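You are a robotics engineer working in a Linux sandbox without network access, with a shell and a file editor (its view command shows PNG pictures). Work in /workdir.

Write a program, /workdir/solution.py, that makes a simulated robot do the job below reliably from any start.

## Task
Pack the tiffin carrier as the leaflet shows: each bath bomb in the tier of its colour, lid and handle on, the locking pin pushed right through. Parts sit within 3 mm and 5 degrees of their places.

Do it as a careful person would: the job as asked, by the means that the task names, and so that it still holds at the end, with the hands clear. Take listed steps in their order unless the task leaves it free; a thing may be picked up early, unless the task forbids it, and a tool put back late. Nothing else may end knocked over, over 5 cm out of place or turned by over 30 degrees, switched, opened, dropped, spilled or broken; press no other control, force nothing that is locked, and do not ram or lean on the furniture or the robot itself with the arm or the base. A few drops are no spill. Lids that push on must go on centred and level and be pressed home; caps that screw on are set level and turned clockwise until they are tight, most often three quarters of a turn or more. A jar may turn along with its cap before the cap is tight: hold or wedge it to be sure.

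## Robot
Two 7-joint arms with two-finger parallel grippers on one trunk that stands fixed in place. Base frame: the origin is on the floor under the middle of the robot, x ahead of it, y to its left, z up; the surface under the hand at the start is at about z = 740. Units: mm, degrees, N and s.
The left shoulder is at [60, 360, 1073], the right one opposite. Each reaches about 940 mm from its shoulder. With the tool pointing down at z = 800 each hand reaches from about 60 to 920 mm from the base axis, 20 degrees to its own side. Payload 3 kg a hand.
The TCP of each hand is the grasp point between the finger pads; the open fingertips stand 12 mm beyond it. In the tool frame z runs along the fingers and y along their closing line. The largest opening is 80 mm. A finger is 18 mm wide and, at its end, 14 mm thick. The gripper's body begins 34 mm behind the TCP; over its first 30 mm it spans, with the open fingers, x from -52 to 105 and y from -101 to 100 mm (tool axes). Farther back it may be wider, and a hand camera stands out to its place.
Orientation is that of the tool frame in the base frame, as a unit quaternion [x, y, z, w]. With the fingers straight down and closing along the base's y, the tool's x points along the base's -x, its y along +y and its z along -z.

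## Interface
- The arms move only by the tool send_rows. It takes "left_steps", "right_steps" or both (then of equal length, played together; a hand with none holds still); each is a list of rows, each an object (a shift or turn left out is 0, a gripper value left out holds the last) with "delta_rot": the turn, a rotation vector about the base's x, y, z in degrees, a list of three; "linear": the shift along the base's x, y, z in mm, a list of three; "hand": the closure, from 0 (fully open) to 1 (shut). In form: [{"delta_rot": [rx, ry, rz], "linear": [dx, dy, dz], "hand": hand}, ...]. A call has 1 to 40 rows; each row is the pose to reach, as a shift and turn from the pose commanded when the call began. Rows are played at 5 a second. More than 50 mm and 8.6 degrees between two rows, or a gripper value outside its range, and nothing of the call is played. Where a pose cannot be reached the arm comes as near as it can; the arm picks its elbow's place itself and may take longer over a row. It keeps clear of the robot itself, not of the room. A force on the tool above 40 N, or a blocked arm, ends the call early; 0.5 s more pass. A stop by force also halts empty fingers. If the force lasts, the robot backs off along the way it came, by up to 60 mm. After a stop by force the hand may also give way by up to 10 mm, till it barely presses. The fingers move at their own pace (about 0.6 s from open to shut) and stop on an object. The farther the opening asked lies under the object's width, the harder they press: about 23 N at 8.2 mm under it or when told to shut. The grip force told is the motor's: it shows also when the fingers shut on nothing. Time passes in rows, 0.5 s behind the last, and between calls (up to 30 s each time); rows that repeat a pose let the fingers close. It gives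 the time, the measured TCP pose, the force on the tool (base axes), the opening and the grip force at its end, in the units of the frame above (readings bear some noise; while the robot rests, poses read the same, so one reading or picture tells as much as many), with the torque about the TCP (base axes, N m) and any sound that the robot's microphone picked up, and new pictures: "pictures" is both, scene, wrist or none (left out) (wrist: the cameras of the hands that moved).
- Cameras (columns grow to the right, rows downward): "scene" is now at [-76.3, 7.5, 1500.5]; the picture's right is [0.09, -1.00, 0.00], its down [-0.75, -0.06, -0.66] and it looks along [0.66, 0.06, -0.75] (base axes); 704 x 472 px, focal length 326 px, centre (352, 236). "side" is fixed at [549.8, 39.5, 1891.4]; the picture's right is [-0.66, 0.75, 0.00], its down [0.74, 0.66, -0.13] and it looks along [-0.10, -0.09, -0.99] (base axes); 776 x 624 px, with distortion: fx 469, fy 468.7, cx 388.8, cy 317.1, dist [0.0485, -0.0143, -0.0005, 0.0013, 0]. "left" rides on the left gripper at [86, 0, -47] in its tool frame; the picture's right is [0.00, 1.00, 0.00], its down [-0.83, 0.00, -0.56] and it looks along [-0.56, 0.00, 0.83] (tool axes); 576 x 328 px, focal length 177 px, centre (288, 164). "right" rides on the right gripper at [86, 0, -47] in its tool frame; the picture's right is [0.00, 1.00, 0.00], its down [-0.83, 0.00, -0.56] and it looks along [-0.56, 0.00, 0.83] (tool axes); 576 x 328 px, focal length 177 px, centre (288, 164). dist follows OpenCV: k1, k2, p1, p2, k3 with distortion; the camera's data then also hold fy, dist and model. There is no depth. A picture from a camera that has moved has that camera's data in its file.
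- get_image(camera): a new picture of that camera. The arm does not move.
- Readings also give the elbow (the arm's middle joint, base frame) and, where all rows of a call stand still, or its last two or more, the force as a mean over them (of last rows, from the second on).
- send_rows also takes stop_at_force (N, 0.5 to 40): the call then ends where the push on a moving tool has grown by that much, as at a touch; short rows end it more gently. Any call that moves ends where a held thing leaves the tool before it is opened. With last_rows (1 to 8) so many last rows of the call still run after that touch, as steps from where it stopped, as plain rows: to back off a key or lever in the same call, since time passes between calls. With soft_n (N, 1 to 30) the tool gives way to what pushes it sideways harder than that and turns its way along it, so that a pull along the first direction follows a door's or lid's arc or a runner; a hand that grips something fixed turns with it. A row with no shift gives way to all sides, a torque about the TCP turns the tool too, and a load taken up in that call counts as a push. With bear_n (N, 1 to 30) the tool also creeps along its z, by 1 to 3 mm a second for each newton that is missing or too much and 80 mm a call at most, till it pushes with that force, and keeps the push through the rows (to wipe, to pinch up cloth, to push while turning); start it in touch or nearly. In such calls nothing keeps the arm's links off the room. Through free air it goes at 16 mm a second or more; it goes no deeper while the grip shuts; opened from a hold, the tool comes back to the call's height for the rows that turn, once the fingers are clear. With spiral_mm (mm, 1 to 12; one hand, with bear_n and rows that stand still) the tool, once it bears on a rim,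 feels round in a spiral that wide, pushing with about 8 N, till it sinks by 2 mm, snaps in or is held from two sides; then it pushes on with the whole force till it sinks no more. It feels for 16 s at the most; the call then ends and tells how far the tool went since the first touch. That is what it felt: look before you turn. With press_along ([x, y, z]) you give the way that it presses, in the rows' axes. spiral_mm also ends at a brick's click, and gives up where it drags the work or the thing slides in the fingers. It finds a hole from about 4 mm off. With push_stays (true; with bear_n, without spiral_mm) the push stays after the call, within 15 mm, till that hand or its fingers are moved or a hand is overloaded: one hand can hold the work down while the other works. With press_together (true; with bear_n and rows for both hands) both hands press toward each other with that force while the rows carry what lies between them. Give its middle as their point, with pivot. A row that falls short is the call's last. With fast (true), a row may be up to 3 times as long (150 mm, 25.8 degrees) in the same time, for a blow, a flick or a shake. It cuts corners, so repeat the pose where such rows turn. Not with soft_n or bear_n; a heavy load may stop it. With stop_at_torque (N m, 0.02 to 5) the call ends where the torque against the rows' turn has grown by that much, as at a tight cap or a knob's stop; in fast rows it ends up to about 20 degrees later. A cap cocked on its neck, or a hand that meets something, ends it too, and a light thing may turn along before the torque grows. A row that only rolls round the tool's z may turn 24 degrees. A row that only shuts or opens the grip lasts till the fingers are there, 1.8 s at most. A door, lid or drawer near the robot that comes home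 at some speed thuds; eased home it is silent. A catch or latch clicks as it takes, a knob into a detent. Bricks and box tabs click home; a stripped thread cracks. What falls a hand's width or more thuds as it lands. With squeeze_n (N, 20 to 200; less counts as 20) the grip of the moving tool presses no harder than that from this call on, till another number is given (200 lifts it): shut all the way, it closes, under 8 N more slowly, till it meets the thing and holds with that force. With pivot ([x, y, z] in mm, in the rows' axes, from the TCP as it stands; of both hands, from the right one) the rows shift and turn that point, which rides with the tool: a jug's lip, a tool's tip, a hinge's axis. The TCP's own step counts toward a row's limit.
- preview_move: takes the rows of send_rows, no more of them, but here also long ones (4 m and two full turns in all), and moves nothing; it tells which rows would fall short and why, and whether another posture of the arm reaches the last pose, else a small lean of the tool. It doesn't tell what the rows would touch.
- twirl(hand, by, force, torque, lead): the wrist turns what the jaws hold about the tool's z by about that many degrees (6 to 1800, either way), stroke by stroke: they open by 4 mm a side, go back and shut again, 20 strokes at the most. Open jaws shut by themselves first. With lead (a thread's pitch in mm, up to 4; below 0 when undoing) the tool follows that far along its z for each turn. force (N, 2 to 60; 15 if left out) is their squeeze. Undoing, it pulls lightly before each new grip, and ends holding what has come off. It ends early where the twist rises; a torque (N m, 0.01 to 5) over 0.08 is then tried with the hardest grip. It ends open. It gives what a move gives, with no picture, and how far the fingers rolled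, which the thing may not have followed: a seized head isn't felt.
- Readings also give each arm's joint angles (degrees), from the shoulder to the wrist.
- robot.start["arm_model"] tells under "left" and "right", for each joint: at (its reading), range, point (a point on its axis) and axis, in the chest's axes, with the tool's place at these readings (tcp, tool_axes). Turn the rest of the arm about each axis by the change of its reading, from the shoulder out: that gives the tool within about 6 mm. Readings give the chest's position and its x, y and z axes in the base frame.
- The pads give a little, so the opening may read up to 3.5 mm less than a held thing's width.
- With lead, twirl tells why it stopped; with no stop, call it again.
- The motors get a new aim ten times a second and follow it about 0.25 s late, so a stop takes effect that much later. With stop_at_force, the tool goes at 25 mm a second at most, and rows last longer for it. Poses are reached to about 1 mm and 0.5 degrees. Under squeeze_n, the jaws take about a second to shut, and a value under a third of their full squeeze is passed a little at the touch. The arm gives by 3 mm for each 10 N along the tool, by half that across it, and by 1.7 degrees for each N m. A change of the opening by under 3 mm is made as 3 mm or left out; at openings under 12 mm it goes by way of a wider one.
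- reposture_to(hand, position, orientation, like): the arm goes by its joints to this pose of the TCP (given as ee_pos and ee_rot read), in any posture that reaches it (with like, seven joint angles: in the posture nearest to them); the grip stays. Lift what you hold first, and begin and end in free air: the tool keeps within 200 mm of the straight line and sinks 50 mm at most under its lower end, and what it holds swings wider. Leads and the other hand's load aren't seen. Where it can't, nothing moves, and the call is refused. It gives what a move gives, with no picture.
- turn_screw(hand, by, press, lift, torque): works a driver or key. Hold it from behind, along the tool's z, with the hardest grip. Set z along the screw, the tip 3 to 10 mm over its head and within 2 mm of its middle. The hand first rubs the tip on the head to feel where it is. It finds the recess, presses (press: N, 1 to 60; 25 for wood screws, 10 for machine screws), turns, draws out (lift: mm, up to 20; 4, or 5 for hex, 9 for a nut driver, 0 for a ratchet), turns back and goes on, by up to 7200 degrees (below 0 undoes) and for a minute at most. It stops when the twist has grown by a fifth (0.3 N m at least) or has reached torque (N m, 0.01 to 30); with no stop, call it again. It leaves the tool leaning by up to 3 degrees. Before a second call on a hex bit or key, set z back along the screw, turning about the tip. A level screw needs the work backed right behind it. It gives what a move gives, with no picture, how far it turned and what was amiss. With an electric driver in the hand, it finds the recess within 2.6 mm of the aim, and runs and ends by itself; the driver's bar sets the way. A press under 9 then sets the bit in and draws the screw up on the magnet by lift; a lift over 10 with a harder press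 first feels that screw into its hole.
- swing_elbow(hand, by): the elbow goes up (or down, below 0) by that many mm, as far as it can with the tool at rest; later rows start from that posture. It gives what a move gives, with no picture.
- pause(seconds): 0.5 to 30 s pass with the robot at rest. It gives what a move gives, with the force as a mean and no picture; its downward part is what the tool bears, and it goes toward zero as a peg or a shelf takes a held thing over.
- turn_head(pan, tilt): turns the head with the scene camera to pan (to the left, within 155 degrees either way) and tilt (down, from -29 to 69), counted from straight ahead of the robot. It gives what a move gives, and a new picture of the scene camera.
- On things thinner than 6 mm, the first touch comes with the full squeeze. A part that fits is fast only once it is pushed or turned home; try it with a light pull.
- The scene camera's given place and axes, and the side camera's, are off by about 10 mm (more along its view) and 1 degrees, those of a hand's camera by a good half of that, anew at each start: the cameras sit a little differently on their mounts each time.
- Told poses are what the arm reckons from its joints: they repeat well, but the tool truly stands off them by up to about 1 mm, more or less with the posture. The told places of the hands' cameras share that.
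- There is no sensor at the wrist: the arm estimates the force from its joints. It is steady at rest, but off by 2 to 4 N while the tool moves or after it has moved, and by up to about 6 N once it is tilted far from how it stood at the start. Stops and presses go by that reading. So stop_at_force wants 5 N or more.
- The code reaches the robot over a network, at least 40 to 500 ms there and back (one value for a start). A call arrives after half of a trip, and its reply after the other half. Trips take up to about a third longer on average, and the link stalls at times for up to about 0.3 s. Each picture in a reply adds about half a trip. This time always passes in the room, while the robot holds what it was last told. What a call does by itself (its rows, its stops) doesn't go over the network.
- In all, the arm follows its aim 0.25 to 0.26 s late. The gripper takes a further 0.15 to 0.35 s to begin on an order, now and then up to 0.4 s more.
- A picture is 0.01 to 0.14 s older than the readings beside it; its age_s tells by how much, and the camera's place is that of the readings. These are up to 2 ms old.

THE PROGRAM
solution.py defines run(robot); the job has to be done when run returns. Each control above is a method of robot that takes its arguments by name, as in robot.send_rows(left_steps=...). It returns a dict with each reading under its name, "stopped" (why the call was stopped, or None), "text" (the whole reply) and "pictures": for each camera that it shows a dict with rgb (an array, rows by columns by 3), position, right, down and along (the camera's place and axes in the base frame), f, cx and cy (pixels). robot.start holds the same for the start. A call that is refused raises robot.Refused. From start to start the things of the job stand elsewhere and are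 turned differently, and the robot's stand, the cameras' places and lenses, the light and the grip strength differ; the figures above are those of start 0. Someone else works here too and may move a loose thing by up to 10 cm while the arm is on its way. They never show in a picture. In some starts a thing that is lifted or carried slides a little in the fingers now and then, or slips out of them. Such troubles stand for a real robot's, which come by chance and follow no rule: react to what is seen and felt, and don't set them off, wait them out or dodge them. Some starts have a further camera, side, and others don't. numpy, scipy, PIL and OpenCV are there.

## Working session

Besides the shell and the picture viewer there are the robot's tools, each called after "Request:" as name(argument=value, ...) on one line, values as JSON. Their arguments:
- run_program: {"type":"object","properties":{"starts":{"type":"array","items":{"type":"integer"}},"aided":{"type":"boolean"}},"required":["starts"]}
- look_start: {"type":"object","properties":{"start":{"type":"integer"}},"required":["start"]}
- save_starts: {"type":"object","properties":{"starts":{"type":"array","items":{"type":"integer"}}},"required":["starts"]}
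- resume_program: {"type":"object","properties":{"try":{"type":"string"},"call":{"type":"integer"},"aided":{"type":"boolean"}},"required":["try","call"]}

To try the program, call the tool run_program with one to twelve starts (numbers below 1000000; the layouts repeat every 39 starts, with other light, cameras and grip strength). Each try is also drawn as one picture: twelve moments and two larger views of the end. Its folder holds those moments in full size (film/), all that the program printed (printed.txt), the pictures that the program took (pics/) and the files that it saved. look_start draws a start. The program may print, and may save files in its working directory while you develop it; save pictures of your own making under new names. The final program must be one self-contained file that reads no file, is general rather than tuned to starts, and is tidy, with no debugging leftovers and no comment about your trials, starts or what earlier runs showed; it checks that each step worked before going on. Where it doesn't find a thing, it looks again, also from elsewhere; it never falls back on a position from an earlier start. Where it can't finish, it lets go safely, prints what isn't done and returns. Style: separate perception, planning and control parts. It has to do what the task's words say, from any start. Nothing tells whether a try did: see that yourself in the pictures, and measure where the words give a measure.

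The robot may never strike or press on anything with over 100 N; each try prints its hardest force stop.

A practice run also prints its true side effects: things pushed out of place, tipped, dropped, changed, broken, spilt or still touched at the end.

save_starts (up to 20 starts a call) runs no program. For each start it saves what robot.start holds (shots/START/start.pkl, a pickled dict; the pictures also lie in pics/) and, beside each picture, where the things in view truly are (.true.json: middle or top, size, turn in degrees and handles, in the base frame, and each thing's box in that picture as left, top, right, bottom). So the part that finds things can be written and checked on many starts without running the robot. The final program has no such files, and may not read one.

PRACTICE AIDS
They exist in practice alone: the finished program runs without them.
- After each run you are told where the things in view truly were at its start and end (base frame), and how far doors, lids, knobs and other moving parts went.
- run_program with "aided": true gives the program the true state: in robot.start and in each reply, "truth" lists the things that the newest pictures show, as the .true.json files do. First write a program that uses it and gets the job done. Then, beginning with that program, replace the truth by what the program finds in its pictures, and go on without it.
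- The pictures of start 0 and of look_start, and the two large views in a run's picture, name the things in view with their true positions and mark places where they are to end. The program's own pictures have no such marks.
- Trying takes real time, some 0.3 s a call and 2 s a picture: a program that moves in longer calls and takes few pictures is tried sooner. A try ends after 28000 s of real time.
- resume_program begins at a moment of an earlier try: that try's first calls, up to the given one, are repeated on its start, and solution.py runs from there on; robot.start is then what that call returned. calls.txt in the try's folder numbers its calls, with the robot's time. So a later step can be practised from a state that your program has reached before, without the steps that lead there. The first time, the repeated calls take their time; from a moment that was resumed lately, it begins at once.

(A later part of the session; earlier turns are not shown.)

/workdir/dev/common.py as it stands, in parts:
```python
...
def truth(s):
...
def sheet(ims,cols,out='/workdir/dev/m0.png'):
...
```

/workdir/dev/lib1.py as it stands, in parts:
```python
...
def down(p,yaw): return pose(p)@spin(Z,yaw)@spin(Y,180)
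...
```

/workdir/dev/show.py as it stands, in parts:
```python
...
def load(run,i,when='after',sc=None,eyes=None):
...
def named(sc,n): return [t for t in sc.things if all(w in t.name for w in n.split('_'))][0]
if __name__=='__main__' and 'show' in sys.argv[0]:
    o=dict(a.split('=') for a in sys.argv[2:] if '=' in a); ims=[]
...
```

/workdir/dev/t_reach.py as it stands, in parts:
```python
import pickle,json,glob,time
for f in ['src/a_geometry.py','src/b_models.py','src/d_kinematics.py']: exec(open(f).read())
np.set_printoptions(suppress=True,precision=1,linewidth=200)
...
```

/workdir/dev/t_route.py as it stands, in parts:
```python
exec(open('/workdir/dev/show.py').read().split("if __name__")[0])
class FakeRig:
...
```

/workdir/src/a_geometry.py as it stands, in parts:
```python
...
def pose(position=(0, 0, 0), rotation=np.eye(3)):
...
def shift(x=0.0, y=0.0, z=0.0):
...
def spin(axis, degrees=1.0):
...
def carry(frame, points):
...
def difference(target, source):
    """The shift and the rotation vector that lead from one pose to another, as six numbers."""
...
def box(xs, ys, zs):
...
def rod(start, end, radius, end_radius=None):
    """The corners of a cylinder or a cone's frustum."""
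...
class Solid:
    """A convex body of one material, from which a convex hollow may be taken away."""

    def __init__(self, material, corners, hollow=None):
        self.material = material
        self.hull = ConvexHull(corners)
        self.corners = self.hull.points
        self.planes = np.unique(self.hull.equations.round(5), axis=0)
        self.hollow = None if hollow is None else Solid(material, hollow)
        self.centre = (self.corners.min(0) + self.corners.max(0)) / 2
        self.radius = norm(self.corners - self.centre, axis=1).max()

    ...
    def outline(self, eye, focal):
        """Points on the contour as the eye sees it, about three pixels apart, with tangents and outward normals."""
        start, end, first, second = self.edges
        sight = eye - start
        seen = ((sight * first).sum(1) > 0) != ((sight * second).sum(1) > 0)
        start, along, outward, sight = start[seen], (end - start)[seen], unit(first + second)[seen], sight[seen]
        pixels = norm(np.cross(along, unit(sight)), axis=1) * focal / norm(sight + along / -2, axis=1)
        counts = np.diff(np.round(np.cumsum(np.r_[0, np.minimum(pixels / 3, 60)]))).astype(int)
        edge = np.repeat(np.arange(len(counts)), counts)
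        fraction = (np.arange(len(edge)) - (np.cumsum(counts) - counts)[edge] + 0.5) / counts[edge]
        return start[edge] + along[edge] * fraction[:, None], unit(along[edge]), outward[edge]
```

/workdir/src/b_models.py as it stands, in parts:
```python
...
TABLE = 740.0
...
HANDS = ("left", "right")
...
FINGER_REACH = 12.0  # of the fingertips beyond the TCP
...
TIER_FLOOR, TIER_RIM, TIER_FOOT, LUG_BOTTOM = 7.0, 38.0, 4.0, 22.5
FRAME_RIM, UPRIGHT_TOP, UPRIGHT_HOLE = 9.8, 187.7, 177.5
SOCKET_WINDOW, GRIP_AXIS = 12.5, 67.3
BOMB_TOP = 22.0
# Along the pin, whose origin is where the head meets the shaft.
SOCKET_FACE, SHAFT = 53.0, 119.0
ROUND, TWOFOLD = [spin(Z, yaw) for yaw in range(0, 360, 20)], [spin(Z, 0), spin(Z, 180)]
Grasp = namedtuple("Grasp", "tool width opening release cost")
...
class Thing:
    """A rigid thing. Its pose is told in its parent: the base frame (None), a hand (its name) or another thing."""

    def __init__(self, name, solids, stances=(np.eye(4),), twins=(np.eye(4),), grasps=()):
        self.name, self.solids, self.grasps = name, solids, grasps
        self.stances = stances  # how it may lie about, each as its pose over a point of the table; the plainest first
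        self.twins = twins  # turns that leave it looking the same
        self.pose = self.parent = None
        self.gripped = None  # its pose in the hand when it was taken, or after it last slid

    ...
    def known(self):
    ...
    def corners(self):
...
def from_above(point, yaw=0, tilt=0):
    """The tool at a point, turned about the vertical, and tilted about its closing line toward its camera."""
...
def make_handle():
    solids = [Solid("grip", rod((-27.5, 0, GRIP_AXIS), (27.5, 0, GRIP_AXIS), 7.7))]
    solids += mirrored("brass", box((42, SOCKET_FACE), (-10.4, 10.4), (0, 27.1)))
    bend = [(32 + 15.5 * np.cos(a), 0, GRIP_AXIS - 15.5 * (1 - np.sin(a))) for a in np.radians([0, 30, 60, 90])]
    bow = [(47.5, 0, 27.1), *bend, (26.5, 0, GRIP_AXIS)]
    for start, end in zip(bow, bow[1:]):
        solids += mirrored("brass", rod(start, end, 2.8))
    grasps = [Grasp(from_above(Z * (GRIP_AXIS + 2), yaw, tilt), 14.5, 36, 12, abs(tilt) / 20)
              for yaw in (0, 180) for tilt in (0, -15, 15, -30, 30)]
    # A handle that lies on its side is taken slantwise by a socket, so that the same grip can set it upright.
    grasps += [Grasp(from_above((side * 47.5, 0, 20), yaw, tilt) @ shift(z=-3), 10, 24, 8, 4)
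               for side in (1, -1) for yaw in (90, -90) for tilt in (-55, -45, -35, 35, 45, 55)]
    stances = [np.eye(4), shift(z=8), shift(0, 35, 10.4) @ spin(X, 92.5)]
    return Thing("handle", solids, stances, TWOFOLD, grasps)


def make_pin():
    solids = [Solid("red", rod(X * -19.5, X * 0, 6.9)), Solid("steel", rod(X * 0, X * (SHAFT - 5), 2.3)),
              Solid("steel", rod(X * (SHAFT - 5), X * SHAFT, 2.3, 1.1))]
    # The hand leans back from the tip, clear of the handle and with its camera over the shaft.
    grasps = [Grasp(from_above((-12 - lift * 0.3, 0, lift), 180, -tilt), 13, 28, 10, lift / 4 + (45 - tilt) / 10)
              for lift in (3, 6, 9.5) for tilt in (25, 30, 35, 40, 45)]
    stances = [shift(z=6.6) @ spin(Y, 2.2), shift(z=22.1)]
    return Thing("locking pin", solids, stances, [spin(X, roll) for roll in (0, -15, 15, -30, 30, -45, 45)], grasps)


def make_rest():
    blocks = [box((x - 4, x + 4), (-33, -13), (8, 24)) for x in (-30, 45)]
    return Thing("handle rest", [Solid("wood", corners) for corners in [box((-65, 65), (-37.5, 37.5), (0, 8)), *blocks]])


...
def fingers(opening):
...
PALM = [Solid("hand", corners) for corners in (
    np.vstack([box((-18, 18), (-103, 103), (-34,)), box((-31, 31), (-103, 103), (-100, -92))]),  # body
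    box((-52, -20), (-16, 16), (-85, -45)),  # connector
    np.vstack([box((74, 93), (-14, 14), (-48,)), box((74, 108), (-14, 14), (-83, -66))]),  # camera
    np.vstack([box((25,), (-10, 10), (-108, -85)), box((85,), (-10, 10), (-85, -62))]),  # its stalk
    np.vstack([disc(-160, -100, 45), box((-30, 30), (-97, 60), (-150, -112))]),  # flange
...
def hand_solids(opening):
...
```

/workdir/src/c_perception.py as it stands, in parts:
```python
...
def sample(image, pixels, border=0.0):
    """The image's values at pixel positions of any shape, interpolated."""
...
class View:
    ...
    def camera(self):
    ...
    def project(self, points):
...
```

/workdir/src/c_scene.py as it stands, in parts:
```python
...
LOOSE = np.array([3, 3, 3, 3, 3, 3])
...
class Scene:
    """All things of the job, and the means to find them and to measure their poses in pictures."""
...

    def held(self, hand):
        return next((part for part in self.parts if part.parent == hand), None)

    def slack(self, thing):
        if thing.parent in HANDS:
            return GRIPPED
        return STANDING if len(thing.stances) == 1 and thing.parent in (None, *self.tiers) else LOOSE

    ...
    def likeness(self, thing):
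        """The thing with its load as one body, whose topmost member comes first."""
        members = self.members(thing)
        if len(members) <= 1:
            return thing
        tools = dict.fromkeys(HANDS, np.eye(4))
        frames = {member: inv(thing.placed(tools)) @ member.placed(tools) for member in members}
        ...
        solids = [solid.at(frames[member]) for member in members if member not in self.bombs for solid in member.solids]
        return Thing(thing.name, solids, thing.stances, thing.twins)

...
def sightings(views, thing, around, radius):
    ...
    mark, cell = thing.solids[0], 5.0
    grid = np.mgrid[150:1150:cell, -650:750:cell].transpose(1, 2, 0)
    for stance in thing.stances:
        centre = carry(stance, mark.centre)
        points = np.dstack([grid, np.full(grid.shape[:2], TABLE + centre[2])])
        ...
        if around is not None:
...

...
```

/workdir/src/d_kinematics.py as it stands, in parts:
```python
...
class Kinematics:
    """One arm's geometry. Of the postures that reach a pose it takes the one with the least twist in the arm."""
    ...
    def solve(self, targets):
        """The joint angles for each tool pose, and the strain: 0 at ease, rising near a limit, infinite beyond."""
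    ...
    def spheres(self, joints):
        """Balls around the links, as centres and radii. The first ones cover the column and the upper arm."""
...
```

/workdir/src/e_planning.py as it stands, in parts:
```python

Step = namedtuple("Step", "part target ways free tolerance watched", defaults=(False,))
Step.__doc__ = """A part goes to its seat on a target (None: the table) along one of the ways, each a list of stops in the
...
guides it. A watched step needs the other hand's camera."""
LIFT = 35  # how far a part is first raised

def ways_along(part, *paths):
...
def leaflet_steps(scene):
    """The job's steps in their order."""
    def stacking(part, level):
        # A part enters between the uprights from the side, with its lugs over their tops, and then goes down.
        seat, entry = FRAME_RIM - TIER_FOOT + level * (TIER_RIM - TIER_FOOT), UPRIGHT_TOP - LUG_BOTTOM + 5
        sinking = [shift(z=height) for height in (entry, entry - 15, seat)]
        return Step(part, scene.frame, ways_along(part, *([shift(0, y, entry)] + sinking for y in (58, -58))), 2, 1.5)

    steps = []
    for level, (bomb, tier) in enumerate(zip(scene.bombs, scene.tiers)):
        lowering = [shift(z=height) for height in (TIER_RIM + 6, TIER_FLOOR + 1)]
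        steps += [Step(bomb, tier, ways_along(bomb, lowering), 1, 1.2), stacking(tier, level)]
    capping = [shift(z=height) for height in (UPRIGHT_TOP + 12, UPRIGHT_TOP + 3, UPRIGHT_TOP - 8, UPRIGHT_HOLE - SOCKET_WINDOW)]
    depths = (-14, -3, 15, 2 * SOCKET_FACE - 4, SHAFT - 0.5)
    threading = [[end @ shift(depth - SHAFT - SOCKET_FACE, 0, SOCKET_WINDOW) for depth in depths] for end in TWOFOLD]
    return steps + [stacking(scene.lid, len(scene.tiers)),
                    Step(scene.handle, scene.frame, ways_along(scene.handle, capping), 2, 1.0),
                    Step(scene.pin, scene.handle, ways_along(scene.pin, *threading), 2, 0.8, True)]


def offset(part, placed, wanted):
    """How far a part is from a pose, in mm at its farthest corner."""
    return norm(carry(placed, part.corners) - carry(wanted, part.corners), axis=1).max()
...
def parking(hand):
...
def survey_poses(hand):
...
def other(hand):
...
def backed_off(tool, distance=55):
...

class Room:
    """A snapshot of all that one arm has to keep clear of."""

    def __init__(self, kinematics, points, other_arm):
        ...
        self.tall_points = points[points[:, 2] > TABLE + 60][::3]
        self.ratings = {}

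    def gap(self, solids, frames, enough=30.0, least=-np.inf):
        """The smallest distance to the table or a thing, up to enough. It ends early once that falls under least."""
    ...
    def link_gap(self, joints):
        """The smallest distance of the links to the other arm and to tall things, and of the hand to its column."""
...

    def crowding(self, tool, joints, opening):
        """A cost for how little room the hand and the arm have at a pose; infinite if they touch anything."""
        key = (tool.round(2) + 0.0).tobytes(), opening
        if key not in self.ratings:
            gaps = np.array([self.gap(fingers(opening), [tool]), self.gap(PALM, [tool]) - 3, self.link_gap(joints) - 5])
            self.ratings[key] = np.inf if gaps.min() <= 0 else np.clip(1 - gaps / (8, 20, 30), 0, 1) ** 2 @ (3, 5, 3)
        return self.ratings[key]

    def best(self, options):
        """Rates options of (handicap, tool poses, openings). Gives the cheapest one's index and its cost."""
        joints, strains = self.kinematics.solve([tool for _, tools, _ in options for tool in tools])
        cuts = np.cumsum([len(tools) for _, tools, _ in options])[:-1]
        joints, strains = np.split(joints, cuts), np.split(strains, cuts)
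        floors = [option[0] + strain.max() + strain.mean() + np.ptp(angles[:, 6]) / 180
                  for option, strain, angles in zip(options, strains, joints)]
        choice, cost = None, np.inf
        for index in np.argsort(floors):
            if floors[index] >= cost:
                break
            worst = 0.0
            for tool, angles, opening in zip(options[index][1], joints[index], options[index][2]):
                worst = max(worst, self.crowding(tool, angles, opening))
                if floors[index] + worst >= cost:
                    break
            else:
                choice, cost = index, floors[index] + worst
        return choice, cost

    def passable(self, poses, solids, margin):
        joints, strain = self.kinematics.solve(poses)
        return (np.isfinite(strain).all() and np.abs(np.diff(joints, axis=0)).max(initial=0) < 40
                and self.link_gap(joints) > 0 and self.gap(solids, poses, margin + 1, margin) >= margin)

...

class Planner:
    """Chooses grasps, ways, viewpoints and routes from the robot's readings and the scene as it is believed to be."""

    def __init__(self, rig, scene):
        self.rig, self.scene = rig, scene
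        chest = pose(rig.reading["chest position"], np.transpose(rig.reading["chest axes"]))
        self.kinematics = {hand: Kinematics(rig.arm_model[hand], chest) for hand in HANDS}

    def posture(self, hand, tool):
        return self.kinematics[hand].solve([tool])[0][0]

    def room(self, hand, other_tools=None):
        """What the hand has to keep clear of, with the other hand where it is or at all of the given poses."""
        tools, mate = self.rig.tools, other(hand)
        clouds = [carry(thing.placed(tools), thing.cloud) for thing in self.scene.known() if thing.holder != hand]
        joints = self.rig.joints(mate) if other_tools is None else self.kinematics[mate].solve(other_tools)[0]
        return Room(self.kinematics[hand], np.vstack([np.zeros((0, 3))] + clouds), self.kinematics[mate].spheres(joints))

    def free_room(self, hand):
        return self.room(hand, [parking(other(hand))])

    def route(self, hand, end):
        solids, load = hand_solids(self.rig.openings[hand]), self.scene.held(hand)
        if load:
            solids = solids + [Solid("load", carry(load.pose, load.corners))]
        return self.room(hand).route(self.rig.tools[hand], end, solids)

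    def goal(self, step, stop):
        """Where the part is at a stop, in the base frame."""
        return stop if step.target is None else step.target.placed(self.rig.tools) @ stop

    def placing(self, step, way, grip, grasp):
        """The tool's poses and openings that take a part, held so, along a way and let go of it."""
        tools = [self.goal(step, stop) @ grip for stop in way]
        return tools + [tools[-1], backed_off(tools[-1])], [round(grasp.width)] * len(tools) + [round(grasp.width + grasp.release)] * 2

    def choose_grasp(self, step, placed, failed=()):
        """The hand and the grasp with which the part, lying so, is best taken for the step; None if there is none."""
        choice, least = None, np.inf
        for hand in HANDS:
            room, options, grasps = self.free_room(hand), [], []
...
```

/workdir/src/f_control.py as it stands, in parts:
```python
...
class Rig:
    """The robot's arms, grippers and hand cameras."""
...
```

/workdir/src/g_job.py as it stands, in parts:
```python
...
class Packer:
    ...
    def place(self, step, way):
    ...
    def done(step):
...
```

View /workdir/dev/m0.png

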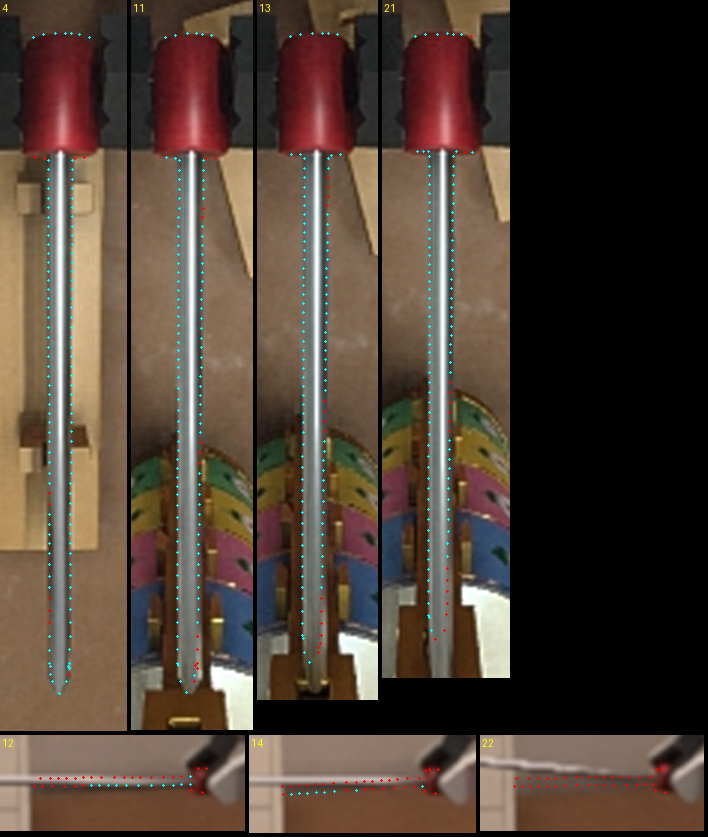

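```bash
cd /workdir && grep -o 'cpu [0-9]*s\|survey [0-9]*s' runs/022_start0/log.txt | tr -dc '0-9\n' | paste -sd' '; cat > dev/e8.py <<'E'
exec(open('/workdir/dev/show.py').read().split("if __name__")[0])
ims=[]
for run,i,what in (('023_start0',11,'h'),('023_start0',5,'h'),('022_start0',100,'f'),('022_start0',98,'f')):
    v,sc,_=load(run,i)
    F=v.place(sc.frame); eye=carry(inv(F),v.camera[:3,3]); sg=np.sign(eye[0])
    x=sg*(53 if what=='h' else 49.2)
    ys,zs=np.meshgrid(np.arange(-14,14,0.1),np.arange(196,160,-0.1))
    P=np.dstack([np.full(ys.shape,x),ys*sg,zs]); im=np.clip(sample(v.rgb,v.project(carry(F,P)))*1.5,0,255).astype(np.uint8).copy()
    for y in range(-10,11,5): cv2.line(im,(int((y+14)*10),0),(int((y+14)*10),8),(0,255,255))
    for z in range(165,196,5): cv2.line(im,(0,int((196-z)*10)),(8,int((196-z)*10)),(0,255,255)); cv2.putText(im,str(z),(10,int((196-z)*10)+4),0,.35,(0,255,255))
    ims.append(Image.fromarray(im)); print(eye)
sheet(ims,4)
E
python dev/e8.py
```

```text
24 2 1 1 1 2 1 1 2 2 1 1 2 1 1 1 3 2 2 1 4
[178.3    2.68 281.06]
[176.7    2.54 282.06]
[ 79.24 -33.22 238.61]
[ 78.84 -34.26 253.51]
```

View /workdir/dev/m0.png

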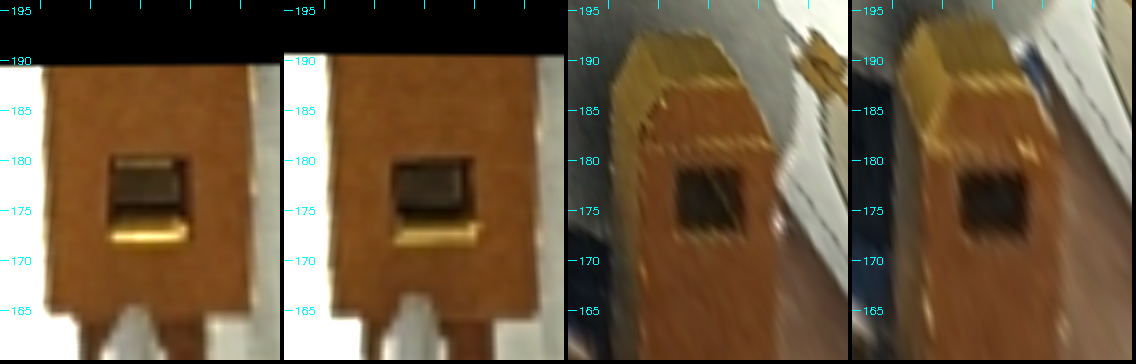

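```bash
cd /workdir && cat dev/t_plan.py dev/t_find.py; cat dev/list.py | head -20; ls shots | head -50 | paste -sd' '
```

```text
exec(open('/workdir/dev/common.py').read())
class R: pass
for s in map(int,sys.argv[1:]):
    r=R(); r.start=pickle.load(open(f'shots/{s}/start.pkl','rb')); rig=Rig(r); sc=Scene(); pl=Planner(rig,sc)
    P,C=pickle.load(open(f'dev/found{s}.pkl','rb'))
    for t in sc.things: t.pose=P[t.name]
    o=[]
    for st in leaflet_steps(sc):
        t0=time.time(); c=pl.choose_grasp(st,st.part.placed(rig.tools)); tag=''
        if c is None:
            for aim in pl.lay_bys(st):
                c=pl.choose_grasp(aim,st.part.placed(rig.tools))
                if c: tag=f' via {aim.ways[0][-1][:2,3].round()} by {c[0][0]}'; st.part.put(aim.ways[0][-1],None,rig.tools); c=pl.choose_grasp(st,st.part.pose); break
        o.append(f"{st.part.name[0]+st.part.name.split()[-1][:3]} {c and c[0][0]} {c and round(c[1].cost,1)}{tag} {time.time()-t0:.0f}s")
        st.part.parent,st.part.pose=st.target,st.ways[0][-1]
    print(s,' | '.join(o),flush=True)
exec(open('/workdir/dev/common.py').read())
for s in map(int,sys.argv[1:]):
    eyes={h:Eye() for h in HANDS}; fs=sorted(f for f in glob.glob(f'runs/009_start{s}/pics/*.png') if re.search('left|right',f) and '/000_' not in f)
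    V=[LV(f,eyes) for f in fs]; V=[v for v in V if v.told[2,3]<1200]; sc=Scene(); T=truth(s); t0=time.time(); sh={}
    first=sc.tiers+sc.bombs+[sc.lid]
    for t in first: sh[t]=sc.find(V,t,least=0.15)
    t1=time.time(); sc.fit(V,[t for t in first if t.known],(6,4,2.5,2),True); t2=time.time()
    for t in sc.things: sh[t]=sc.find(V,t)
    t3=time.time(); sc.fit(V,[t for t in sc.parts if t.known],(2,1.5),True)
    print('==',s,np.round([t1-t0,t2-t1,t3-t2,time.time()-t3]),*[difference(e.correction,np.eye(4)) for e in eyes.values()])
    o=[]
    for t in sc.things:
        if not t.known: o.append(f'{t} NONE'); continue
        c,yaw,tilt=summary(t,t.pose); tr=T.get(t.name)
        if tr is None: continue
        e=c-tr['centre']; ey=wrap(yaw-tr['yaw'],180) if t.twins is not ROUND else 0
        bad=norm(e)>(2.2 if t in sc.parts else 25) or abs(ey)>2
        o.append(f"{t.name[:1]+t.name.split()[-1][:3]} {sh[t]:.2f}/{sc.support(V,t)[0]:.2f}"+(f' **{e.round(1)} {ey:.0f} t{tilt:.0f}/{tr["tilt"]}' if bad else ''))
    print('   ',' | '.join(o),flush=True)
    pickle.dump(({t.name:t.pose for t in sc.things},{h:e.correction for h,e in eyes.items()}),open(f'dev/found{s}.pkl','wb'))
import json,pickle,glob,numpy as np
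for s in range(39):
    T={}
    for f in glob.glob(f'shots/{s}/pics/*.true.json'):
        for t in json.load(open(f))['things']: T[t['name']]=t
    st=pickle.load(open(f'shots/{s}/start.pkl','rb'))
    print('==',s,len(T),list(st['pictures']),st['left_ee_pos'],st['right_ee_pos'],st['head pan, tilt'],st['chest position'],st['pictures']['scene']['position'],st['pictures']['scene']['f'],st['pictures']['left']['f'])
    print('   ',' | '.join(f"{n.replace('tiffin ','').replace('bath ','')} {t['centre'][0]:.0f},{t['centre'][1]:.0f} y{t['yaw']:.0f}" for n,t in T.items()))
    print('   ',{n.split()[-1]:(t['size'],t['foot_top_z']) for n,t in T.items()} if s<4 else (T['tiffin frame']['size'],T['tiffin frame']['foot_top_z']))
0 1 10 11 12 13 14 15 16 17 18 19 2 20 21 22 23 24 25 26 27 28 29 3 30 31 32 33 34 35 36 37 38 4 5 6 7 8 9
```

```bash
cd /workdir && python - <<'E'
exec(open('/workdir/dev/common.py').read())
print(truth(6)['handle']); print(truth(37)['locking pin'])
for s in range(39):
    T=truth(s); h,p,r=T.get('handle'),T.get('locking pin'),T.get('handle rest')
    f=lambda t: t and f"{t['centre'][0]:.0f},{t['centre'][1]:.0f},{t['centre'][2]:.0f} y{t['yaw']:.0f} t{t['tilt']:.0f}"
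    print(s,len(T),'F',f(T.get('frame')),'|H',f(h),'|P',f(p),'|R',f(r))
E
```

```text
{'name': 'tiffin handle', 'centre': [788.0, -79.0, 753.0], 'size': [106.0, 21.0, 76.0], 'yaw': -62.0, 'tilt': 97, 'foot_top_z': [735.0, 771.0], 'box': [148, 200, 189, 223]}
{'name': 'locking pin', 'centre': [657.0, -144.0, 745.0], 'size': [139.0, 14.0, 14.0], 'yaw': 80.0, 'tilt': 2, 'foot_top_z': [735.0, 755.0], 'box': [35, 115, 110, 131]}
0 14 F 644,48,834 y86 t0 |H 593,-155,786 y-79 t0 |P 552,-167,763 y-79 t0 |R 574,-159,752 y-79 t0
1 14 F 582,65,834 y84 t0 |H 599,-177,778 y-112 t0 |P 536,-154,763 y-79 t0 |R 558,-146,752 y-79 t0
2 14 F 460,54,834 y81 t0 |H 605,-64,782 y139 t5 |P 521,-110,745 y-80 t2 |R 566,-92,752 y-76 t0
3 13 F 597,156,834 y-102 t0 |H 862,-119,778 y72 t0 |P 741,-66,753 y-96 t5 |R 736,-28,752 y-96 t0
4 14 F 404,64,834 y-83 t0 |H 596,-146,778 y52 t0 |P 577,-40,763 y-81 t0 |R 599,-33,752 y-81 t0
5 14 F 480,19,834 y-3 t0 |H 548,-221,778 y0 t0 |P 614,-140,763 y-62 t0 |R 633,-126,752 y-62 t0
6 13 F 741,162,834 y-124 t0 |H 788,-79,753 y-62 t97 |P 686,-91,763 y-86 t0 |R 709,-86,752 y-86 t0
7 14 F 497,24,834 y4 t0 |H 618,-134,778 y-103 t0 |P 517,-148,763 y-89 t0 |R 540,-144,752 y-89 t0
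8 14 F 685,-29,834 y164 t0 |H 722,-224,782 y-140 t5 |P 625,-194,763 y-82 t0 |R 648,-187,752 y-82 t0
9 14 F 573,100,834 y-110 t0 |H 634,-84,786 y-101 t0 |P 586,-73,763 y-87 t0 |R 608,-68,752 y-87 t0
10 14 F 498,38,834 y-169 t0 |H 613,-152,786 y-105 t0 |P 571,-144,763 y-105 t0 |R 594,-146,752 y-105 t0
11 14 F 354,79,834 y15 t0 |H 604,-81,782 y-115 t5 |P 533,-102,763 y-87 t0 |R 556,-97,752 y-87 t0
12 14 F 550,-10,834 y7 t0 |H 605,-256,778 y63 t0 |P 537,-189,763 y-77 t0 |R 559,-180,752 y-77 t0
13 14 F 489,119,834 y-85 t0 |H 635,-169,778 y81 t0 |P 525,-163,763 y-103 t0 |R 548,-165,752 y-103 t0
14 14 F 470,-24,834 y-67 t0 |H 687,-126,778 y-89 t0 |P 559,-214,763 y-88 t0 |R 582,-210,752 y-88 t0
15 14 F 402,-51,834 y-87 t0 |H 621,-210,778 y-134 t0 |P 585,-90,763 y-95 t0 |R 608,-88,752 y-95 t0
16 14 F 548,11,834 y-170 t0 |H 651,-112,753 y-80 t99 |P 563,-145,763 y-97 t0 |R 586,-144,752 y-97 t0
17 14 F 490,141,834 y-1 t0 |H 639,-53,786 y-87 t0 |P 597,-59,763 y-87 t0 |R 619,-55,752 y-87 t0
18 13 F 297,216,834 y-84 t0 |H 584,0,786 y-128 t0 |P 547,23,763 y-128 t0 |R 568,12,752 y-128 t0
19 14 F 429,-6,834 y67 t0 |H 614,-74,786 y-98 t0 |P 571,-72,763 y-98 t0 |R 594,-71,752 y-98 t0
20 14 F 496,18,834 y-89 t0 |H 639,-133,786 y-88 t0 |P 596,-138,763 y-88 t0 |R 619,-133,752 y-88 t0
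21 14 F 513,99,834 y-96 t0 |H 668,-219,782 y-73 t5 |P 644,-124,763 y-120 t0 |R 666,-132,752 y-119 t0
22 14 F 419,106,834 y6 t0 |H 577,37,786 y-53 t0 |P 545,8,763 y-53 t0 |R 561,25,752 y-53 t0
23 14 F 405,-39,834 y83 t0 |H 639,-148,786 y-57 t0 |P 605,-174,763 y-57 t0 |R 622,-159,752 y-57 t0
24 14 F 365,9,834 y123 t0 |H 644,-260,753 y-78 t97 |P 555,-171,763 y-101 t0 |R 579,-172,752 y-101 t0
25 14 F 437,168,834 y0 t0 |H 615,26,786 y-104 t0 |P 573,33,763 y-104 t0 |R 596,31,752 y-104 t0
26 13 F 530,200,834 y168 t0 |H 699,112,786 y-111 t0 |P 658,124,763 y-111 t0 |R 681,119,752 y-111 t0
27 14 F 457,74,834 y-8 t0 |H 584,-77,782 y95 t5 |P 549,-48,763 y-93 t0 |R 572,-45,752 y-93 t0
28 14 F 307,119,834 y-34 t0 |H 592,-61,782 y-37 t5 |P 542,23,763 y-112 t0 |R 564,17,752 y-112 t0
29 14 F 497,125,834 y-102 t0 |H 631,121,778 y147 t0 |P 633,-62,763 y-92 t0 |R 656,-59,752 y-92 t0
30 13 F 643,31,834 y-85 t0 |H 834,61,778 y-35 t0 |P 751,-74,763 y-100 t0 |R 775,-74,752 y-100 t0
31 14 F 530,120,834 y-90 t0 |H 748,-125,778 y-172 t0 |P 643,-5,763 y-99 t0 |R 666,-5,752 y-99 t0
32 14 F 312,84,834 y51 t0 |H 585,-46,786 y-73 t0 |P 545,-63,763 y-73 t0 |R 566,-52,752 y-73 t0
33 14 F 572,-19,834 y-9 t0 |H 577,-223,786 y-91 t0 |P 533,-226,763 y-91 t0 |R 557,-223,752 y-91 t0
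34 14 F 321,12,834 y66 t0 |H 483,-220,786 y-82 t0 |P 438,-210,763 y-85 t0 |R 460,-205,752 y-85 t0
35 14 F 667,30,834 y176 t0 |H 732,-246,782 y167 t5 |P 654,-182,763 y-86 t0 |R 677,-177,752 y-86 t0
36 14 F 353,-31,834 y33 t0 |H 617,-285,778 y44 t0 |P 595,-86,763 y-76 t0 |R 616,-77,752 y-76 t0
37 14 F 592,128,834 y-58 t0 |H 690,-48,782 y170 t5 |P 657,-144,745 y80 t2 |R 621,-60,752 y-98 t0
38 14 F 491,86,834 y-174 t0 |H 699,-203,778 y-90 t0 |P 677,-17,763 y-87 t0 |R 700,-12,752 y-87 t0
```

```bash
cd /workdir && python - <<'E'
exec(open('/workdir/dev/show.py').read().split("if __name__")[0])
ims=[]
for i,n in ((27,'green'),(44,'yellow'),(61,'pink'),(79,'blue'),(37,'green'),(54,'yellow'),(71,'pink'),(90,'blue')):
    v,sc,_=load('022_start0',i); t=named(sc,n+'_tier'); F=v.place(t)
    px=v.project(carry(F,t.corners)); c=px.mean(0).astype(int)
    im=np.clip(v.rgb*1.2,0,255).astype(np.uint8)[max(0,c[1]-65):c[1]+65,c[0]-70:c[0]+70]
    ims.append(Image.fromarray(cv2.resize(im,None,fx=2,fy=2,interpolation=cv2.INTER_CUBIC)).rotate(180))
sheet(ims,4)
E
```

```text
(no output)
```

View /workdir/dev/m0.png

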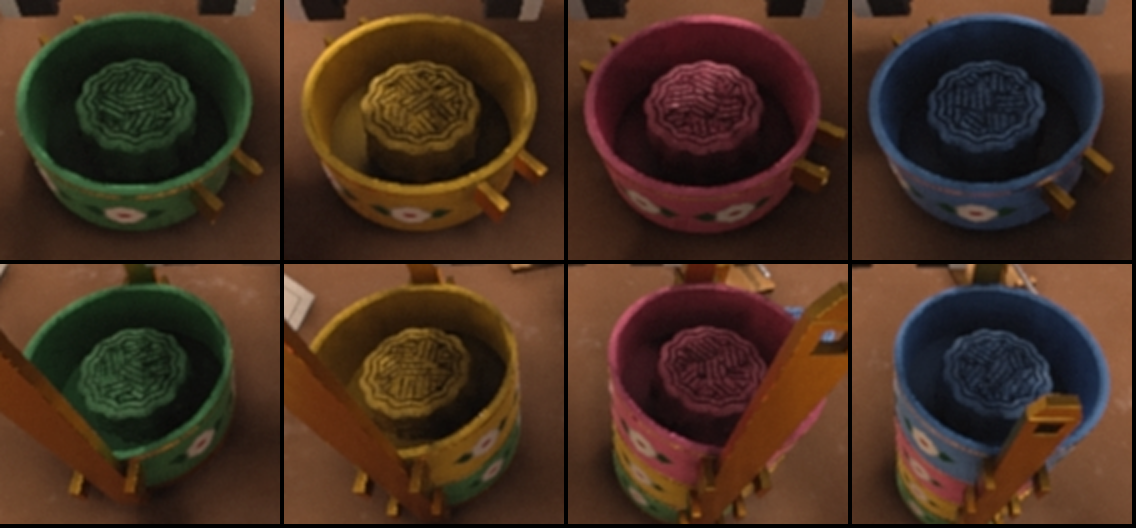

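```bash
cd /workdir && python - <<'E'
p='src/a_geometry.py'; s=open(p).read()
s=s.replace('''    def __init__(self, material, corners, hollow=None):
        self.material = material
''','''    def __init__(self, material, corners, hollow=None, spacing=3.0):
        self.material = material
        self.spacing = spacing  # of the points on its outline, in pixels
''')
s=s.replace('''"""Points on the contour as the eye sees it, about three pixels apart, with tangents and outward normals."""''','''"""Points on the contour as the eye sees it, with tangents and outward normals."""''')
s=s.replace("np.minimum(pixels / 3, 60)","np.minimum(pixels / self.spacing, 60)")
open(p,'w').write(s)

p='src/b_models.py'; s=open(p).read()
s=s.replace('''FRAME_RIM, UPRIGHT_TOP, UPRIGHT_HOLE = 9.8, 187.7, 177.5
SOCKET_WINDOW, GRIP_AXIS = 12.5, 67.3
BOMB_TOP = 22.0
''','''FRAME_RIM, HANDLE_SEAT, UPRIGHT_HOLE, UPRIGHT_TOP = 9.8, 164.5, 176.2, 187.7
GRIP_AXIS, BOMB_TOP, REST_BOARD = 67.3, 22.0, 8.0
''')
s=s.replace('''    def __init__(self, name, solids, stances=(np.eye(4),), twins=(np.eye(4),), grasps=()):
        self.name, self.solids, self.grasps = name, solids, grasps
        self.stances = stances  # how it may lie about, each as its pose over a point of the table; the plainest first
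''','''    def __init__(self, name, solids, stances=(np.eye(4),), perches=(), twins=(np.eye(4),), grasps=()):
        self.name, self.solids, self.grasps = name, solids, grasps
        self.stances, self.perches = stances, perches  # its poses over a point of the table: on it, and on the rest
''')
a=s.index("    # A handle that lies on its side"); b=s.index("def make_rest")
s=s[:a]+'''    # A handle that lies on its side is taken slantwise by a socket, so that the same grip can set it upright.
    grasps += [Grasp(from_above((end * 47.5, side * 7, 19), 90 * facing, -side * facing * tilt), 10.5, 24, 8, 4)
               for end, side, facing in itertools.product((1, -1), repeat=3) for tilt in (30, 40, 50, 60, 70, 90)]
    stances = [np.eye(4), shift(z=10.4) @ spin(X, 92.5)]
    return Thing("handle", solids, stances, [shift(z=REST_BOARD)], TWOFOLD, grasps)


def make_pin():
    solids = [Solid("red", rod(X * -19.5, X * 0, 6.9)), Solid("steel", rod(X * 0, X * (SHAFT - 5), 2.3)),
              Solid("steel", rod(X * (SHAFT - 5), X * SHAFT, 2.3, 1.1), spacing=0.8)]
    # The hand leans back from the tip, clear of the handle, with its camera over the shaft and its fingers
    # behind the head's face.
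    grasps = []
    for lift, tilt in itertools.product((3, 6.5, 9.5), (0, 15, 25, 30, 35, 40, 45, 50)):
        back = 1 + FINGER_REACH * np.sin(np.radians(tilt)) + 9 * np.cos(np.radians(tilt))
        grasps.append(Grasp(from_above((-back, 0, lift), 180, -tilt), 13.5, 28, 10, lift / 4 + abs(40 - tilt) / 10))
    rolls = [spin(X, roll) for roll in (0, -15, 15, -30, 30, -45, 45)]
    return Thing("locking pin", solids, [shift(z=6.6) @ spin(Y, 2.2)], [shift(z=22.1)], rolls, grasps)


'''+s[b:]
s=s.replace('''(-33, -13), (8, 24))''','''(-33, -13), (REST_BOARD, 24))''').replace('''    return Thing("handle rest", [Solid("wood", corners) for corners in [box((-65, 65), (-37.5, 37.5), (0, 8)), *blocks]])''','''    board = box((-65, 65), (-37.5, 37.5), (0, REST_BOARD))
    return Thing("handle rest", [Solid("wood", corners) for corners in (board, *blocks)])''')
open(p,'w').write(s)

p='src/c_scene.py'; s=open(p).read()
s=s.replace("STANDING if len(thing.stances) == 1 and thing.parent in (None, *self.tiers) else LOOSE","STANDING if not thing.perches and thing.parent in (None, *self.tiers) else LOOSE")
s=s.replace("Thing(thing.name, solids, thing.stances, thing.twins)","Thing(thing.name, solids, twins=thing.twins)")
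s=s.replace("    for stance in thing.stances:\n","    for stance in (*thing.stances, *thing.perches):\n")
open(p,'w').write(s)

p='src/e_planning.py'; s=open(p).read()
a=s.index("Step = namedtuple"); b=s.index("LIFT = 35")
s=s[:a]+'''Step = namedtuple("Step", "part target ways free tolerance press", defaults=(1.0,))
Step.__doc__ = """A part goes to its seat on a target (None: the table) along one of the ways, each a list of stops in the
target's frame. At the first stops it is still free, and is aligned within the tolerance; from there it goes straight
on, guided by the target, and is pressed so many mm beyond its seat."""
'''+s[b:]
a=s.index("    def stacking("); b=s.index("def offset(")
s=s[:a]+'''    def stacking(part, level):
        # A part enters between the uprights from the side, with its lugs over their tops, and then goes down.
        seat, entry = FRAME_RIM - TIER_FOOT + level * (TIER_RIM - TIER_FOOT), UPRIGHT_TOP - LUG_BOTTOM + 5
        sinking = [shift(z=height) for height in (entry, entry - 15, seat)]
        paths = [[shift(0, side * 70, entry + 25)] + sinking for side in (1, -1)]
        return Step(part, scene.frame, ways_along(part, *paths), 2, 1.5)

    steps = []
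    for level, (bomb, tier) in enumerate(zip(scene.bombs, scene.tiers)):
        lowering = [shift(z=height) for height in (TIER_RIM + 30, TIER_FLOOR)]
        steps += [Step(bomb, tier, ways_along(bomb, lowering), 1, 1.2, -1), stacking(tier, level)]
    capping = [shift(z=height) for height in (UPRIGHT_TOP + 15, UPRIGHT_TOP + 3, UPRIGHT_TOP - 8, HANDLE_SEAT)]
    depths = (-18, -3, 14, 45, 80, SHAFT)
    threading = [[end @ shift(depth - SHAFT - SOCKET_FACE, 0, UPRIGHT_HOLE) for depth in depths] for end in TWOFOLD]
    return steps + [stacking(scene.lid, len(scene.tiers)),
                    Step(scene.handle, scene.frame, ways_along(scene.handle, capping), 2, 1.0),
                    Step(scene.pin, scene.frame, ways_along(scene.pin, *threading), 2, 0.8)]


'''+s[b:]
s=s.replace('''        self.ratings = {}
''','''        self.postures, self.ratings = {}, {}
''')
a=s.index("    def crowding("); b=s.index("    def passable(")
s=s[:a]+'''    def crowding(self, tool, joints, opening):
        """A cost for how little room the hand and the arm have at a pose; infinite if they touch anything."""
        key = label(tool), opening
        if key not in self.ratings:
            gaps = np.array([self.gap(fingers(opening), [tool]), self.gap(PALM, [tool]) - 3, self.link_gap(joints) - 5])
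            self.ratings[key] = np.inf if gaps.min() <= 0 else np.clip(1 - gaps / (8, 20, 30), 0, 1) ** 2 @ (3, 5, 3)
        return self.ratings[key]

    def best(self, options):
        """Rates options of (handicap, tool poses, openings). Gives the cheapest one's index and its cost."""
        labels = [[label(tool) for tool in tools] for _, tools, _ in options]
        unsolved = {key: tool for keys, option in zip(labels, options) for key, tool in zip(keys, option[1])
                    if key not in self.postures}
        if unsolved:
            self.postures.update(zip(unsolved, np.column_stack(self.kinematics.solve(list(unsolved.values())))))
        postures = [np.array([self.postures[key] for key in keys]) for keys in labels]
        floors = [option[0] + rows[:, 7].max() + rows[:, 7].mean() + np.ptp(rows[:, 6]) / 180
                  for option, rows in zip(options, postures)]
        choice, cost = None, np.inf
        for index in np.argsort(floors):
            if floors[index] >= cost:
                break
            worst = 0.0
            for tool, joints, opening in zip(options[index][1], postures[index][:, :7], options[index][2]):
                worst = max(worst, self.crowding(tool, joints, opening))
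                if floors[index] + worst >= cost:
                    break
            else:
                choice, cost = index, floors[index] + worst
        return choice, cost

'''+s[b:]
s=s.replace('''class Room:
''','''def label(tool):
    return (tool.round(2) + 0.0).tobytes()


class Room:
''')
a=s.index("class Planner:")
s=s[:a]+'''class Planner:
    """Chooses viewpoints and routes from the robot's readings and the scene as it is believed to be."""

    def __init__(self, rig, scene):
        self.rig, self.scene = rig, scene
        chest = pose(rig.reading["chest position"], np.transpose(rig.reading["chest axes"]))
        self.kinematics = {hand: Kinematics(rig.arm_model[hand], chest) for hand in HANDS}

    def posture(self, hand, tool):
        return self.kinematics[hand].solve([tool])[0][0]

    def obstacles(self, without):
        """Points on all things but those that the given thing or hand carries."""
        clouds = [carry(thing.placed(self.rig.tools), thing.cloud) for thing in self.scene.known() if without not in thing.lineage]
        return np.vstack([np.zeros((0, 3))] + clouds)

    def room(self, hand, without=None, parked=True):
        """What the hand has to keep clear of, with the other arm parked or where it is."""
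        mate = other(hand)
        joints = self.posture(mate, parking(mate)) if parked else self.rig.joints(mate)
        return Room(self.kinematics[hand], self.obstacles(without or hand), self.kinematics[mate].spheres(joints))

    def route(self, hand, end):
        solids, load = hand_solids(self.rig.openings[hand]), self.scene.held()
        if load and load.parent == hand:
            solids = solids + [Solid("load", carry(load.pose, load.corners))]
        return self.room(hand, parked=False).route(self.rig.tools[hand], end, solids)

    def goal(self, step, stop):
        """Where the part is at a stop, in the base frame."""
        return stop if step.target is None else step.target.placed(self.rig.tools) @ stop

    def viewpoints(self, hands, point, yaws, tilts, distances):
        """Yields hands and poses that look at a point along about these bearings. Earlier values are preferred."""
        for hand in hands:
            room = self.room(hand)
            for yaw in yaws:
                choices = itertools.product(*map(enumerate, ((0, 30, -30, 60, -60), tilts, distances)))
                options = [(i / 2 + j + 1.5 * k, [facing(point, yaw + turn, tilt, distance)], [80])
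                           for (i, turn), (j, tilt), (k, distance) in choices]
                index = room.best(options)[0]
                if index is not None:
                    yield hand, options[index][1][0]

    def close_ups(self, hand):
        """Yields poses for pictures from close by: of two plain parts, each from two sides."""
        scene, handy = self.scene, (500, 200 if hand == "left" else -200, TABLE)
        points = [carry(part.pose, Z * 20) for part in (*scene.tiers, scene.lid, scene.bombs[0]) if part.known]
        for point in sorted(points, key=lambda point: norm(point - handy))[:2]:
            yield from self.viewpoints([hand], point, (-70, 70), (0, 15), (125, 150, 200))

    def lookouts(self, point):
        """Yields hands and poses from which to seek a thing: around the point if there is one, then over all the table.

        While a hand holds something, only that hand looks."""
        load = self.scene.held()
        hands = [load.parent] if load else HANDS if point is None or point[1] > 0 else HANDS[::-1]
        if point is not None:
            yield from self.viewpoints(hands, point, (0, 100, -100), (0,), (300, 380))
        for hand in hands:
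            for tool in survey_poses(hand):
                yield hand, tool


class Handling:
    """Weighs how the part of a step can be taken and put in place, at once or by way of a lay-by on the table."""

    def __init__(self, planner, step):
        self.planner, self.step, self.part = planner, step, step.part
        self.rooms = {hand: planner.room(hand, step.part) for hand in HANDS}

    def placing(self, aim, way, grip, grasp):
        """The tool's poses and openings that take the part, held so, along a way and let go of it."""
        tools = [self.planner.goal(aim, stop) @ grip for stop in way]
        widths = [round(grasp.width)] * len(tools) + [round(grasp.width + grasp.release)] * 2
        return tools + [tools[-1], backed_off(tools[-1])], widths

    def grasp_for(self, aim, placed, failed=()):
        """The hand and the grasp with which the part, lying so, is best taken for the aim; None if there is none."""
        options, grasps = [], []
        for grasp in self.part.grasps:
            tool = placed @ grasp.tool
            if tool[2, 2] < -0.4 and min(carry(tool, solid.corners)[:, 2].min() for solid in hand_solids(grasp.opening)) > TABLE:
                taking = [tool, backed_off(tool), shift(z=LIFT) @ tool]
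                handicap = grasp.cost + 5 * sum(tried is grasp for tried in failed)
                for way in aim.ways:
                    tools, openings = self.placing(aim, way, grasp.tool, grasp)
                    options.append((handicap, taking + tools, [round(grasp.opening)] * 3 + openings))
                    grasps.append(grasp)
        choices = {hand: room.best(options) for hand, room in self.rooms.items()}
        hand = min(HANDS, key=lambda hand: choices[hand][1])
        return None if choices[hand][0] is None else (hand, grasps[choices[hand][0]])

    def way_for(self, aim, grasp):
        """The best way for the part as it now sits in the hand; None if there is none."""
        hand, options = self.part.parent, []
        for way in aim.ways:
            tools, openings = self.placing(aim, way, inv(self.part.pose), grasp)
            turn = norm(difference(tools[0], self.planner.rig.tools[hand])[3:])
            options.append((turn / 180, tools, [max(0, opening - 5) for opening in openings]))
        index = self.rooms[hand].best(options)[0]
        return None if index is None else aim.ways[index]

    def lay_bys(self):
        """Yields aims that set the part down on free spots of the table, those between the two arms first."""
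        part, spots = self.part, np.mgrid[340:700:20, -300:301:20].reshape(2, -1).T
        middle = (part.corners.min(0) + part.corners.max(0)) / 2
        room = KDTree(self.planner.obstacles(part)[::5, :2]).query(spots)[0] - norm(part.corners - middle, axis=1).max()
        costs = np.where(room > 20, norm((spots - (480, 0)) / (2, 1), axis=1) - 3 * np.minimum(room, 70), np.inf)
        yaws = range(0, 1 if part.twins is ROUND else 180 if part.twins is TWOFOLD else 360, 45)
        for _ in range(8):
            if np.isinf(costs.min()):
                return
            spot = spots[costs.argmin()]
            costs[norm(spots - spot, axis=1) < 70] = np.inf
            for stance, yaw in itertools.product(part.stances, yaws):
                turned = spin(Z, yaw) @ stance
                placed = shift(*(spot - carry(turned, middle)[:2]), TABLE) @ turned
                yield Step(part, None, ways_along(part, [shift(z=LIFT) @ placed, placed]), 1, 3, 0)

    def aims(self):
        """Yields the step itself, and then the lay-bys from which it can be done."""
        yield self.step
        yield from (aim for aim in self.lay_bys() if self.grasp_for(self.step, aim.ways[0][-1]))
'''
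open(p,'w').write(s)
p='src/c_scene.py'; s=open(p).read()
s=s.replace('''    def held(self, hand):
        return next((part for part in self.parts if part.parent == hand), None)''','''    def held(self):
        return next((part for part in self.parts if part.parent in HANDS), None)''')
open(p,'w').write(s)
E
cat > dev/t_plan.py <<'E'
exec(open('/workdir/dev/common.py').read())
class R: pass
def from_truth(sc,s,flip=0):
    T=truth(s)
    for t in sc.things:
        tr=T.get(t.name)
        if tr is None: continue
        yaw=tr['yaw']+(180 if t is sc.pin else 0); rot=spin(Z,yaw)
        if t is sc.handle and tr['tilt']>45: rot=rot@spin(Z,180*flip)@spin(X,92.5)
        if t is sc.pin: rot=rot@spin(Y,tr['tilt'])
        mid=(t.corners.min(0)+t.corners.max(0))/2
        t.pose=pose(np.array(tr['centre'])-carry(rot,mid))@rot
        if not t.perches: t.pose[2,3]=TABLE
        else: t.pose[2,3]+=max(0,TABLE-carry(t.pose,t.corners)[:,2].min())
def setup(s,flip=0):
    r=R(); r.start=pickle.load(open(f'shots/{s}/start.pkl','rb')); rig=Rig(r); sc=Scene(); from_truth(sc,s,flip); return rig,sc,Planner(rig,sc)
def plan_all(rig,sc,pl):
    o=[]
    for st in leaflet_steps(sc):
        t0=time.time(); H=Handling(pl,st); tag=''; c=None
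        if not st.part.known or not st.target.known: o.append(f'{st.part} unseen'); continue
        for aim in H.aims():
            c=H.grasp_for(aim,st.part.pose)
            if c: break
        if c and aim is not st: tag=f' via {aim.ways[0][-1][:2,3].round()} by {c[0][0]}'; c=H.grasp_for(st,aim.ways[0][-1])
        dt=time.time()-t0
        if not c or tag or dt>3 or st.part in (sc.handle,sc.pin): o.append(f"{st.part.name[0]+st.part.name.split()[-1][:3]} {c[0][0] if c else '**NONE**'} {c and round(c[1].cost,1)}{tag}"+(f" {dt:.0f}s" if dt>3 else ''))
        st.part.parent,st.part.pose=st.target,st.ways[0][-1]
    return ' | '.join(o)
if 't_plan' in sys.argv[0]:
  for a in sys.argv[1:]:
    print(a,plan_all(*setup(int(a.strip('f')),'f' in a)),flush=True)
E
(python dev/t_plan.py $(seq 0 2 38) 6f 24f > dev/p0.txt 2>&1 &  python dev/t_plan.py $(seq 1 2 38) 16f > dev/p1.txt 2>&1; wait); sort -n dev/p0.txt dev/p1.txt
```

```text
0 hhan r 0.0 | lpin r 0.8
1 hhan l 0.0 | lpin r 1.2
2 hhan l 0.0 | lpin **NONE** None 15s
3 hhan r 4 | lpin r 0.8
4 bbom **NONE** None | hhan r 0.0 | lpin r 0.8
5 hhan l 0.0 | lpin r 0.8
6 llid l 0 via [480.   0.] by r | hhan r 4 | lpin r 3.2
6f llid l 0 via [480.   0.] by r | hhan r 4 | lpin r 3.2
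7 hhan l 0.0 | lpin r 0.8
8 hhan r 0.0 | lpin r 0.8
9 hhan l 0.0 | lpin r 0.8
10 hhan l 0.0 | lpin r 1.8
11 gbom l 0 via [520. 240.] by r | hhan l 0.0 | lpin r 0.8 4s
12 hhan r 0.0 | lpin r 0.8
13 hhan r 0.0 | lpin r 1.2
14 hhan r 0.0 | lpin r 0.8
15 bbom **NONE** None 3s | hhan r 0.0 | lpin r 0.8
16 hhan r 4 | lpin r 1.2
16f hhan r 4 | lpin r 1.2
17 hhan r 0.0 | lpin r 0.8
18 gtie r 0 via [ 680. -120.] by l | bbom l 0 via [400.   0.] by r | hhan r 0.0 | lpin l 0.8
19 hhan l 0.0 | lpin r 0.8
20 bbom l 0 via [360. -20.] by r | hhan l 0.0 | lpin r 0.8
21 hhan r 0.0 | lpin l 6.4
22 hhan r 0.0 | lpin r 0.8
23 hhan l 0.0 | lpin r 2.2
24 gbom l 0 via [640.  20.] by r | hhan r 4 | lpin r 1.2 4s
24f gbom l 0 via [640.  20.] by r 3s | hhan r 4 | lpin r 1.2 4s
25 bbom l 0 via [440.   0.] by r | hhan l 0.0 | lpin l 0.8
26 hhan l 0.0 | lpin l 3.2
27 hhan r 0.0 | lpin l 1.8
28 gbom l 0 via [420. -80.] by r | hhan r 0.0 | lpin l 0.8
29 hhan r 0.0 | lpin r 0.8
30 hhan l 0.8 | lpin r 0.8
31 hhan r 0.0 | lpin r 0.8
32 gbom l 0 via [500.  60.] by r | bbom l 0 via [ 440. -100.] by r | hhan l 0.0 | lpin l 3.2
33 hhan r 0.0 | lpin r 0.8
34 gbom l 0 via [ 600. -140.] by r | hhan l 0.0 | lpin r 1.8 3s
35 hhan r 0.0 | lpin r 0.8
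36 gbom l 0 via [680.  40.] by r | hhan r 0.0 | lpin r 1.2
37 hhan l 0.0 | lpin **NONE** None 18s
38 bbom l 0 via [400. -20.] by r | hhan r 0.0 | lpin r 0.8
```

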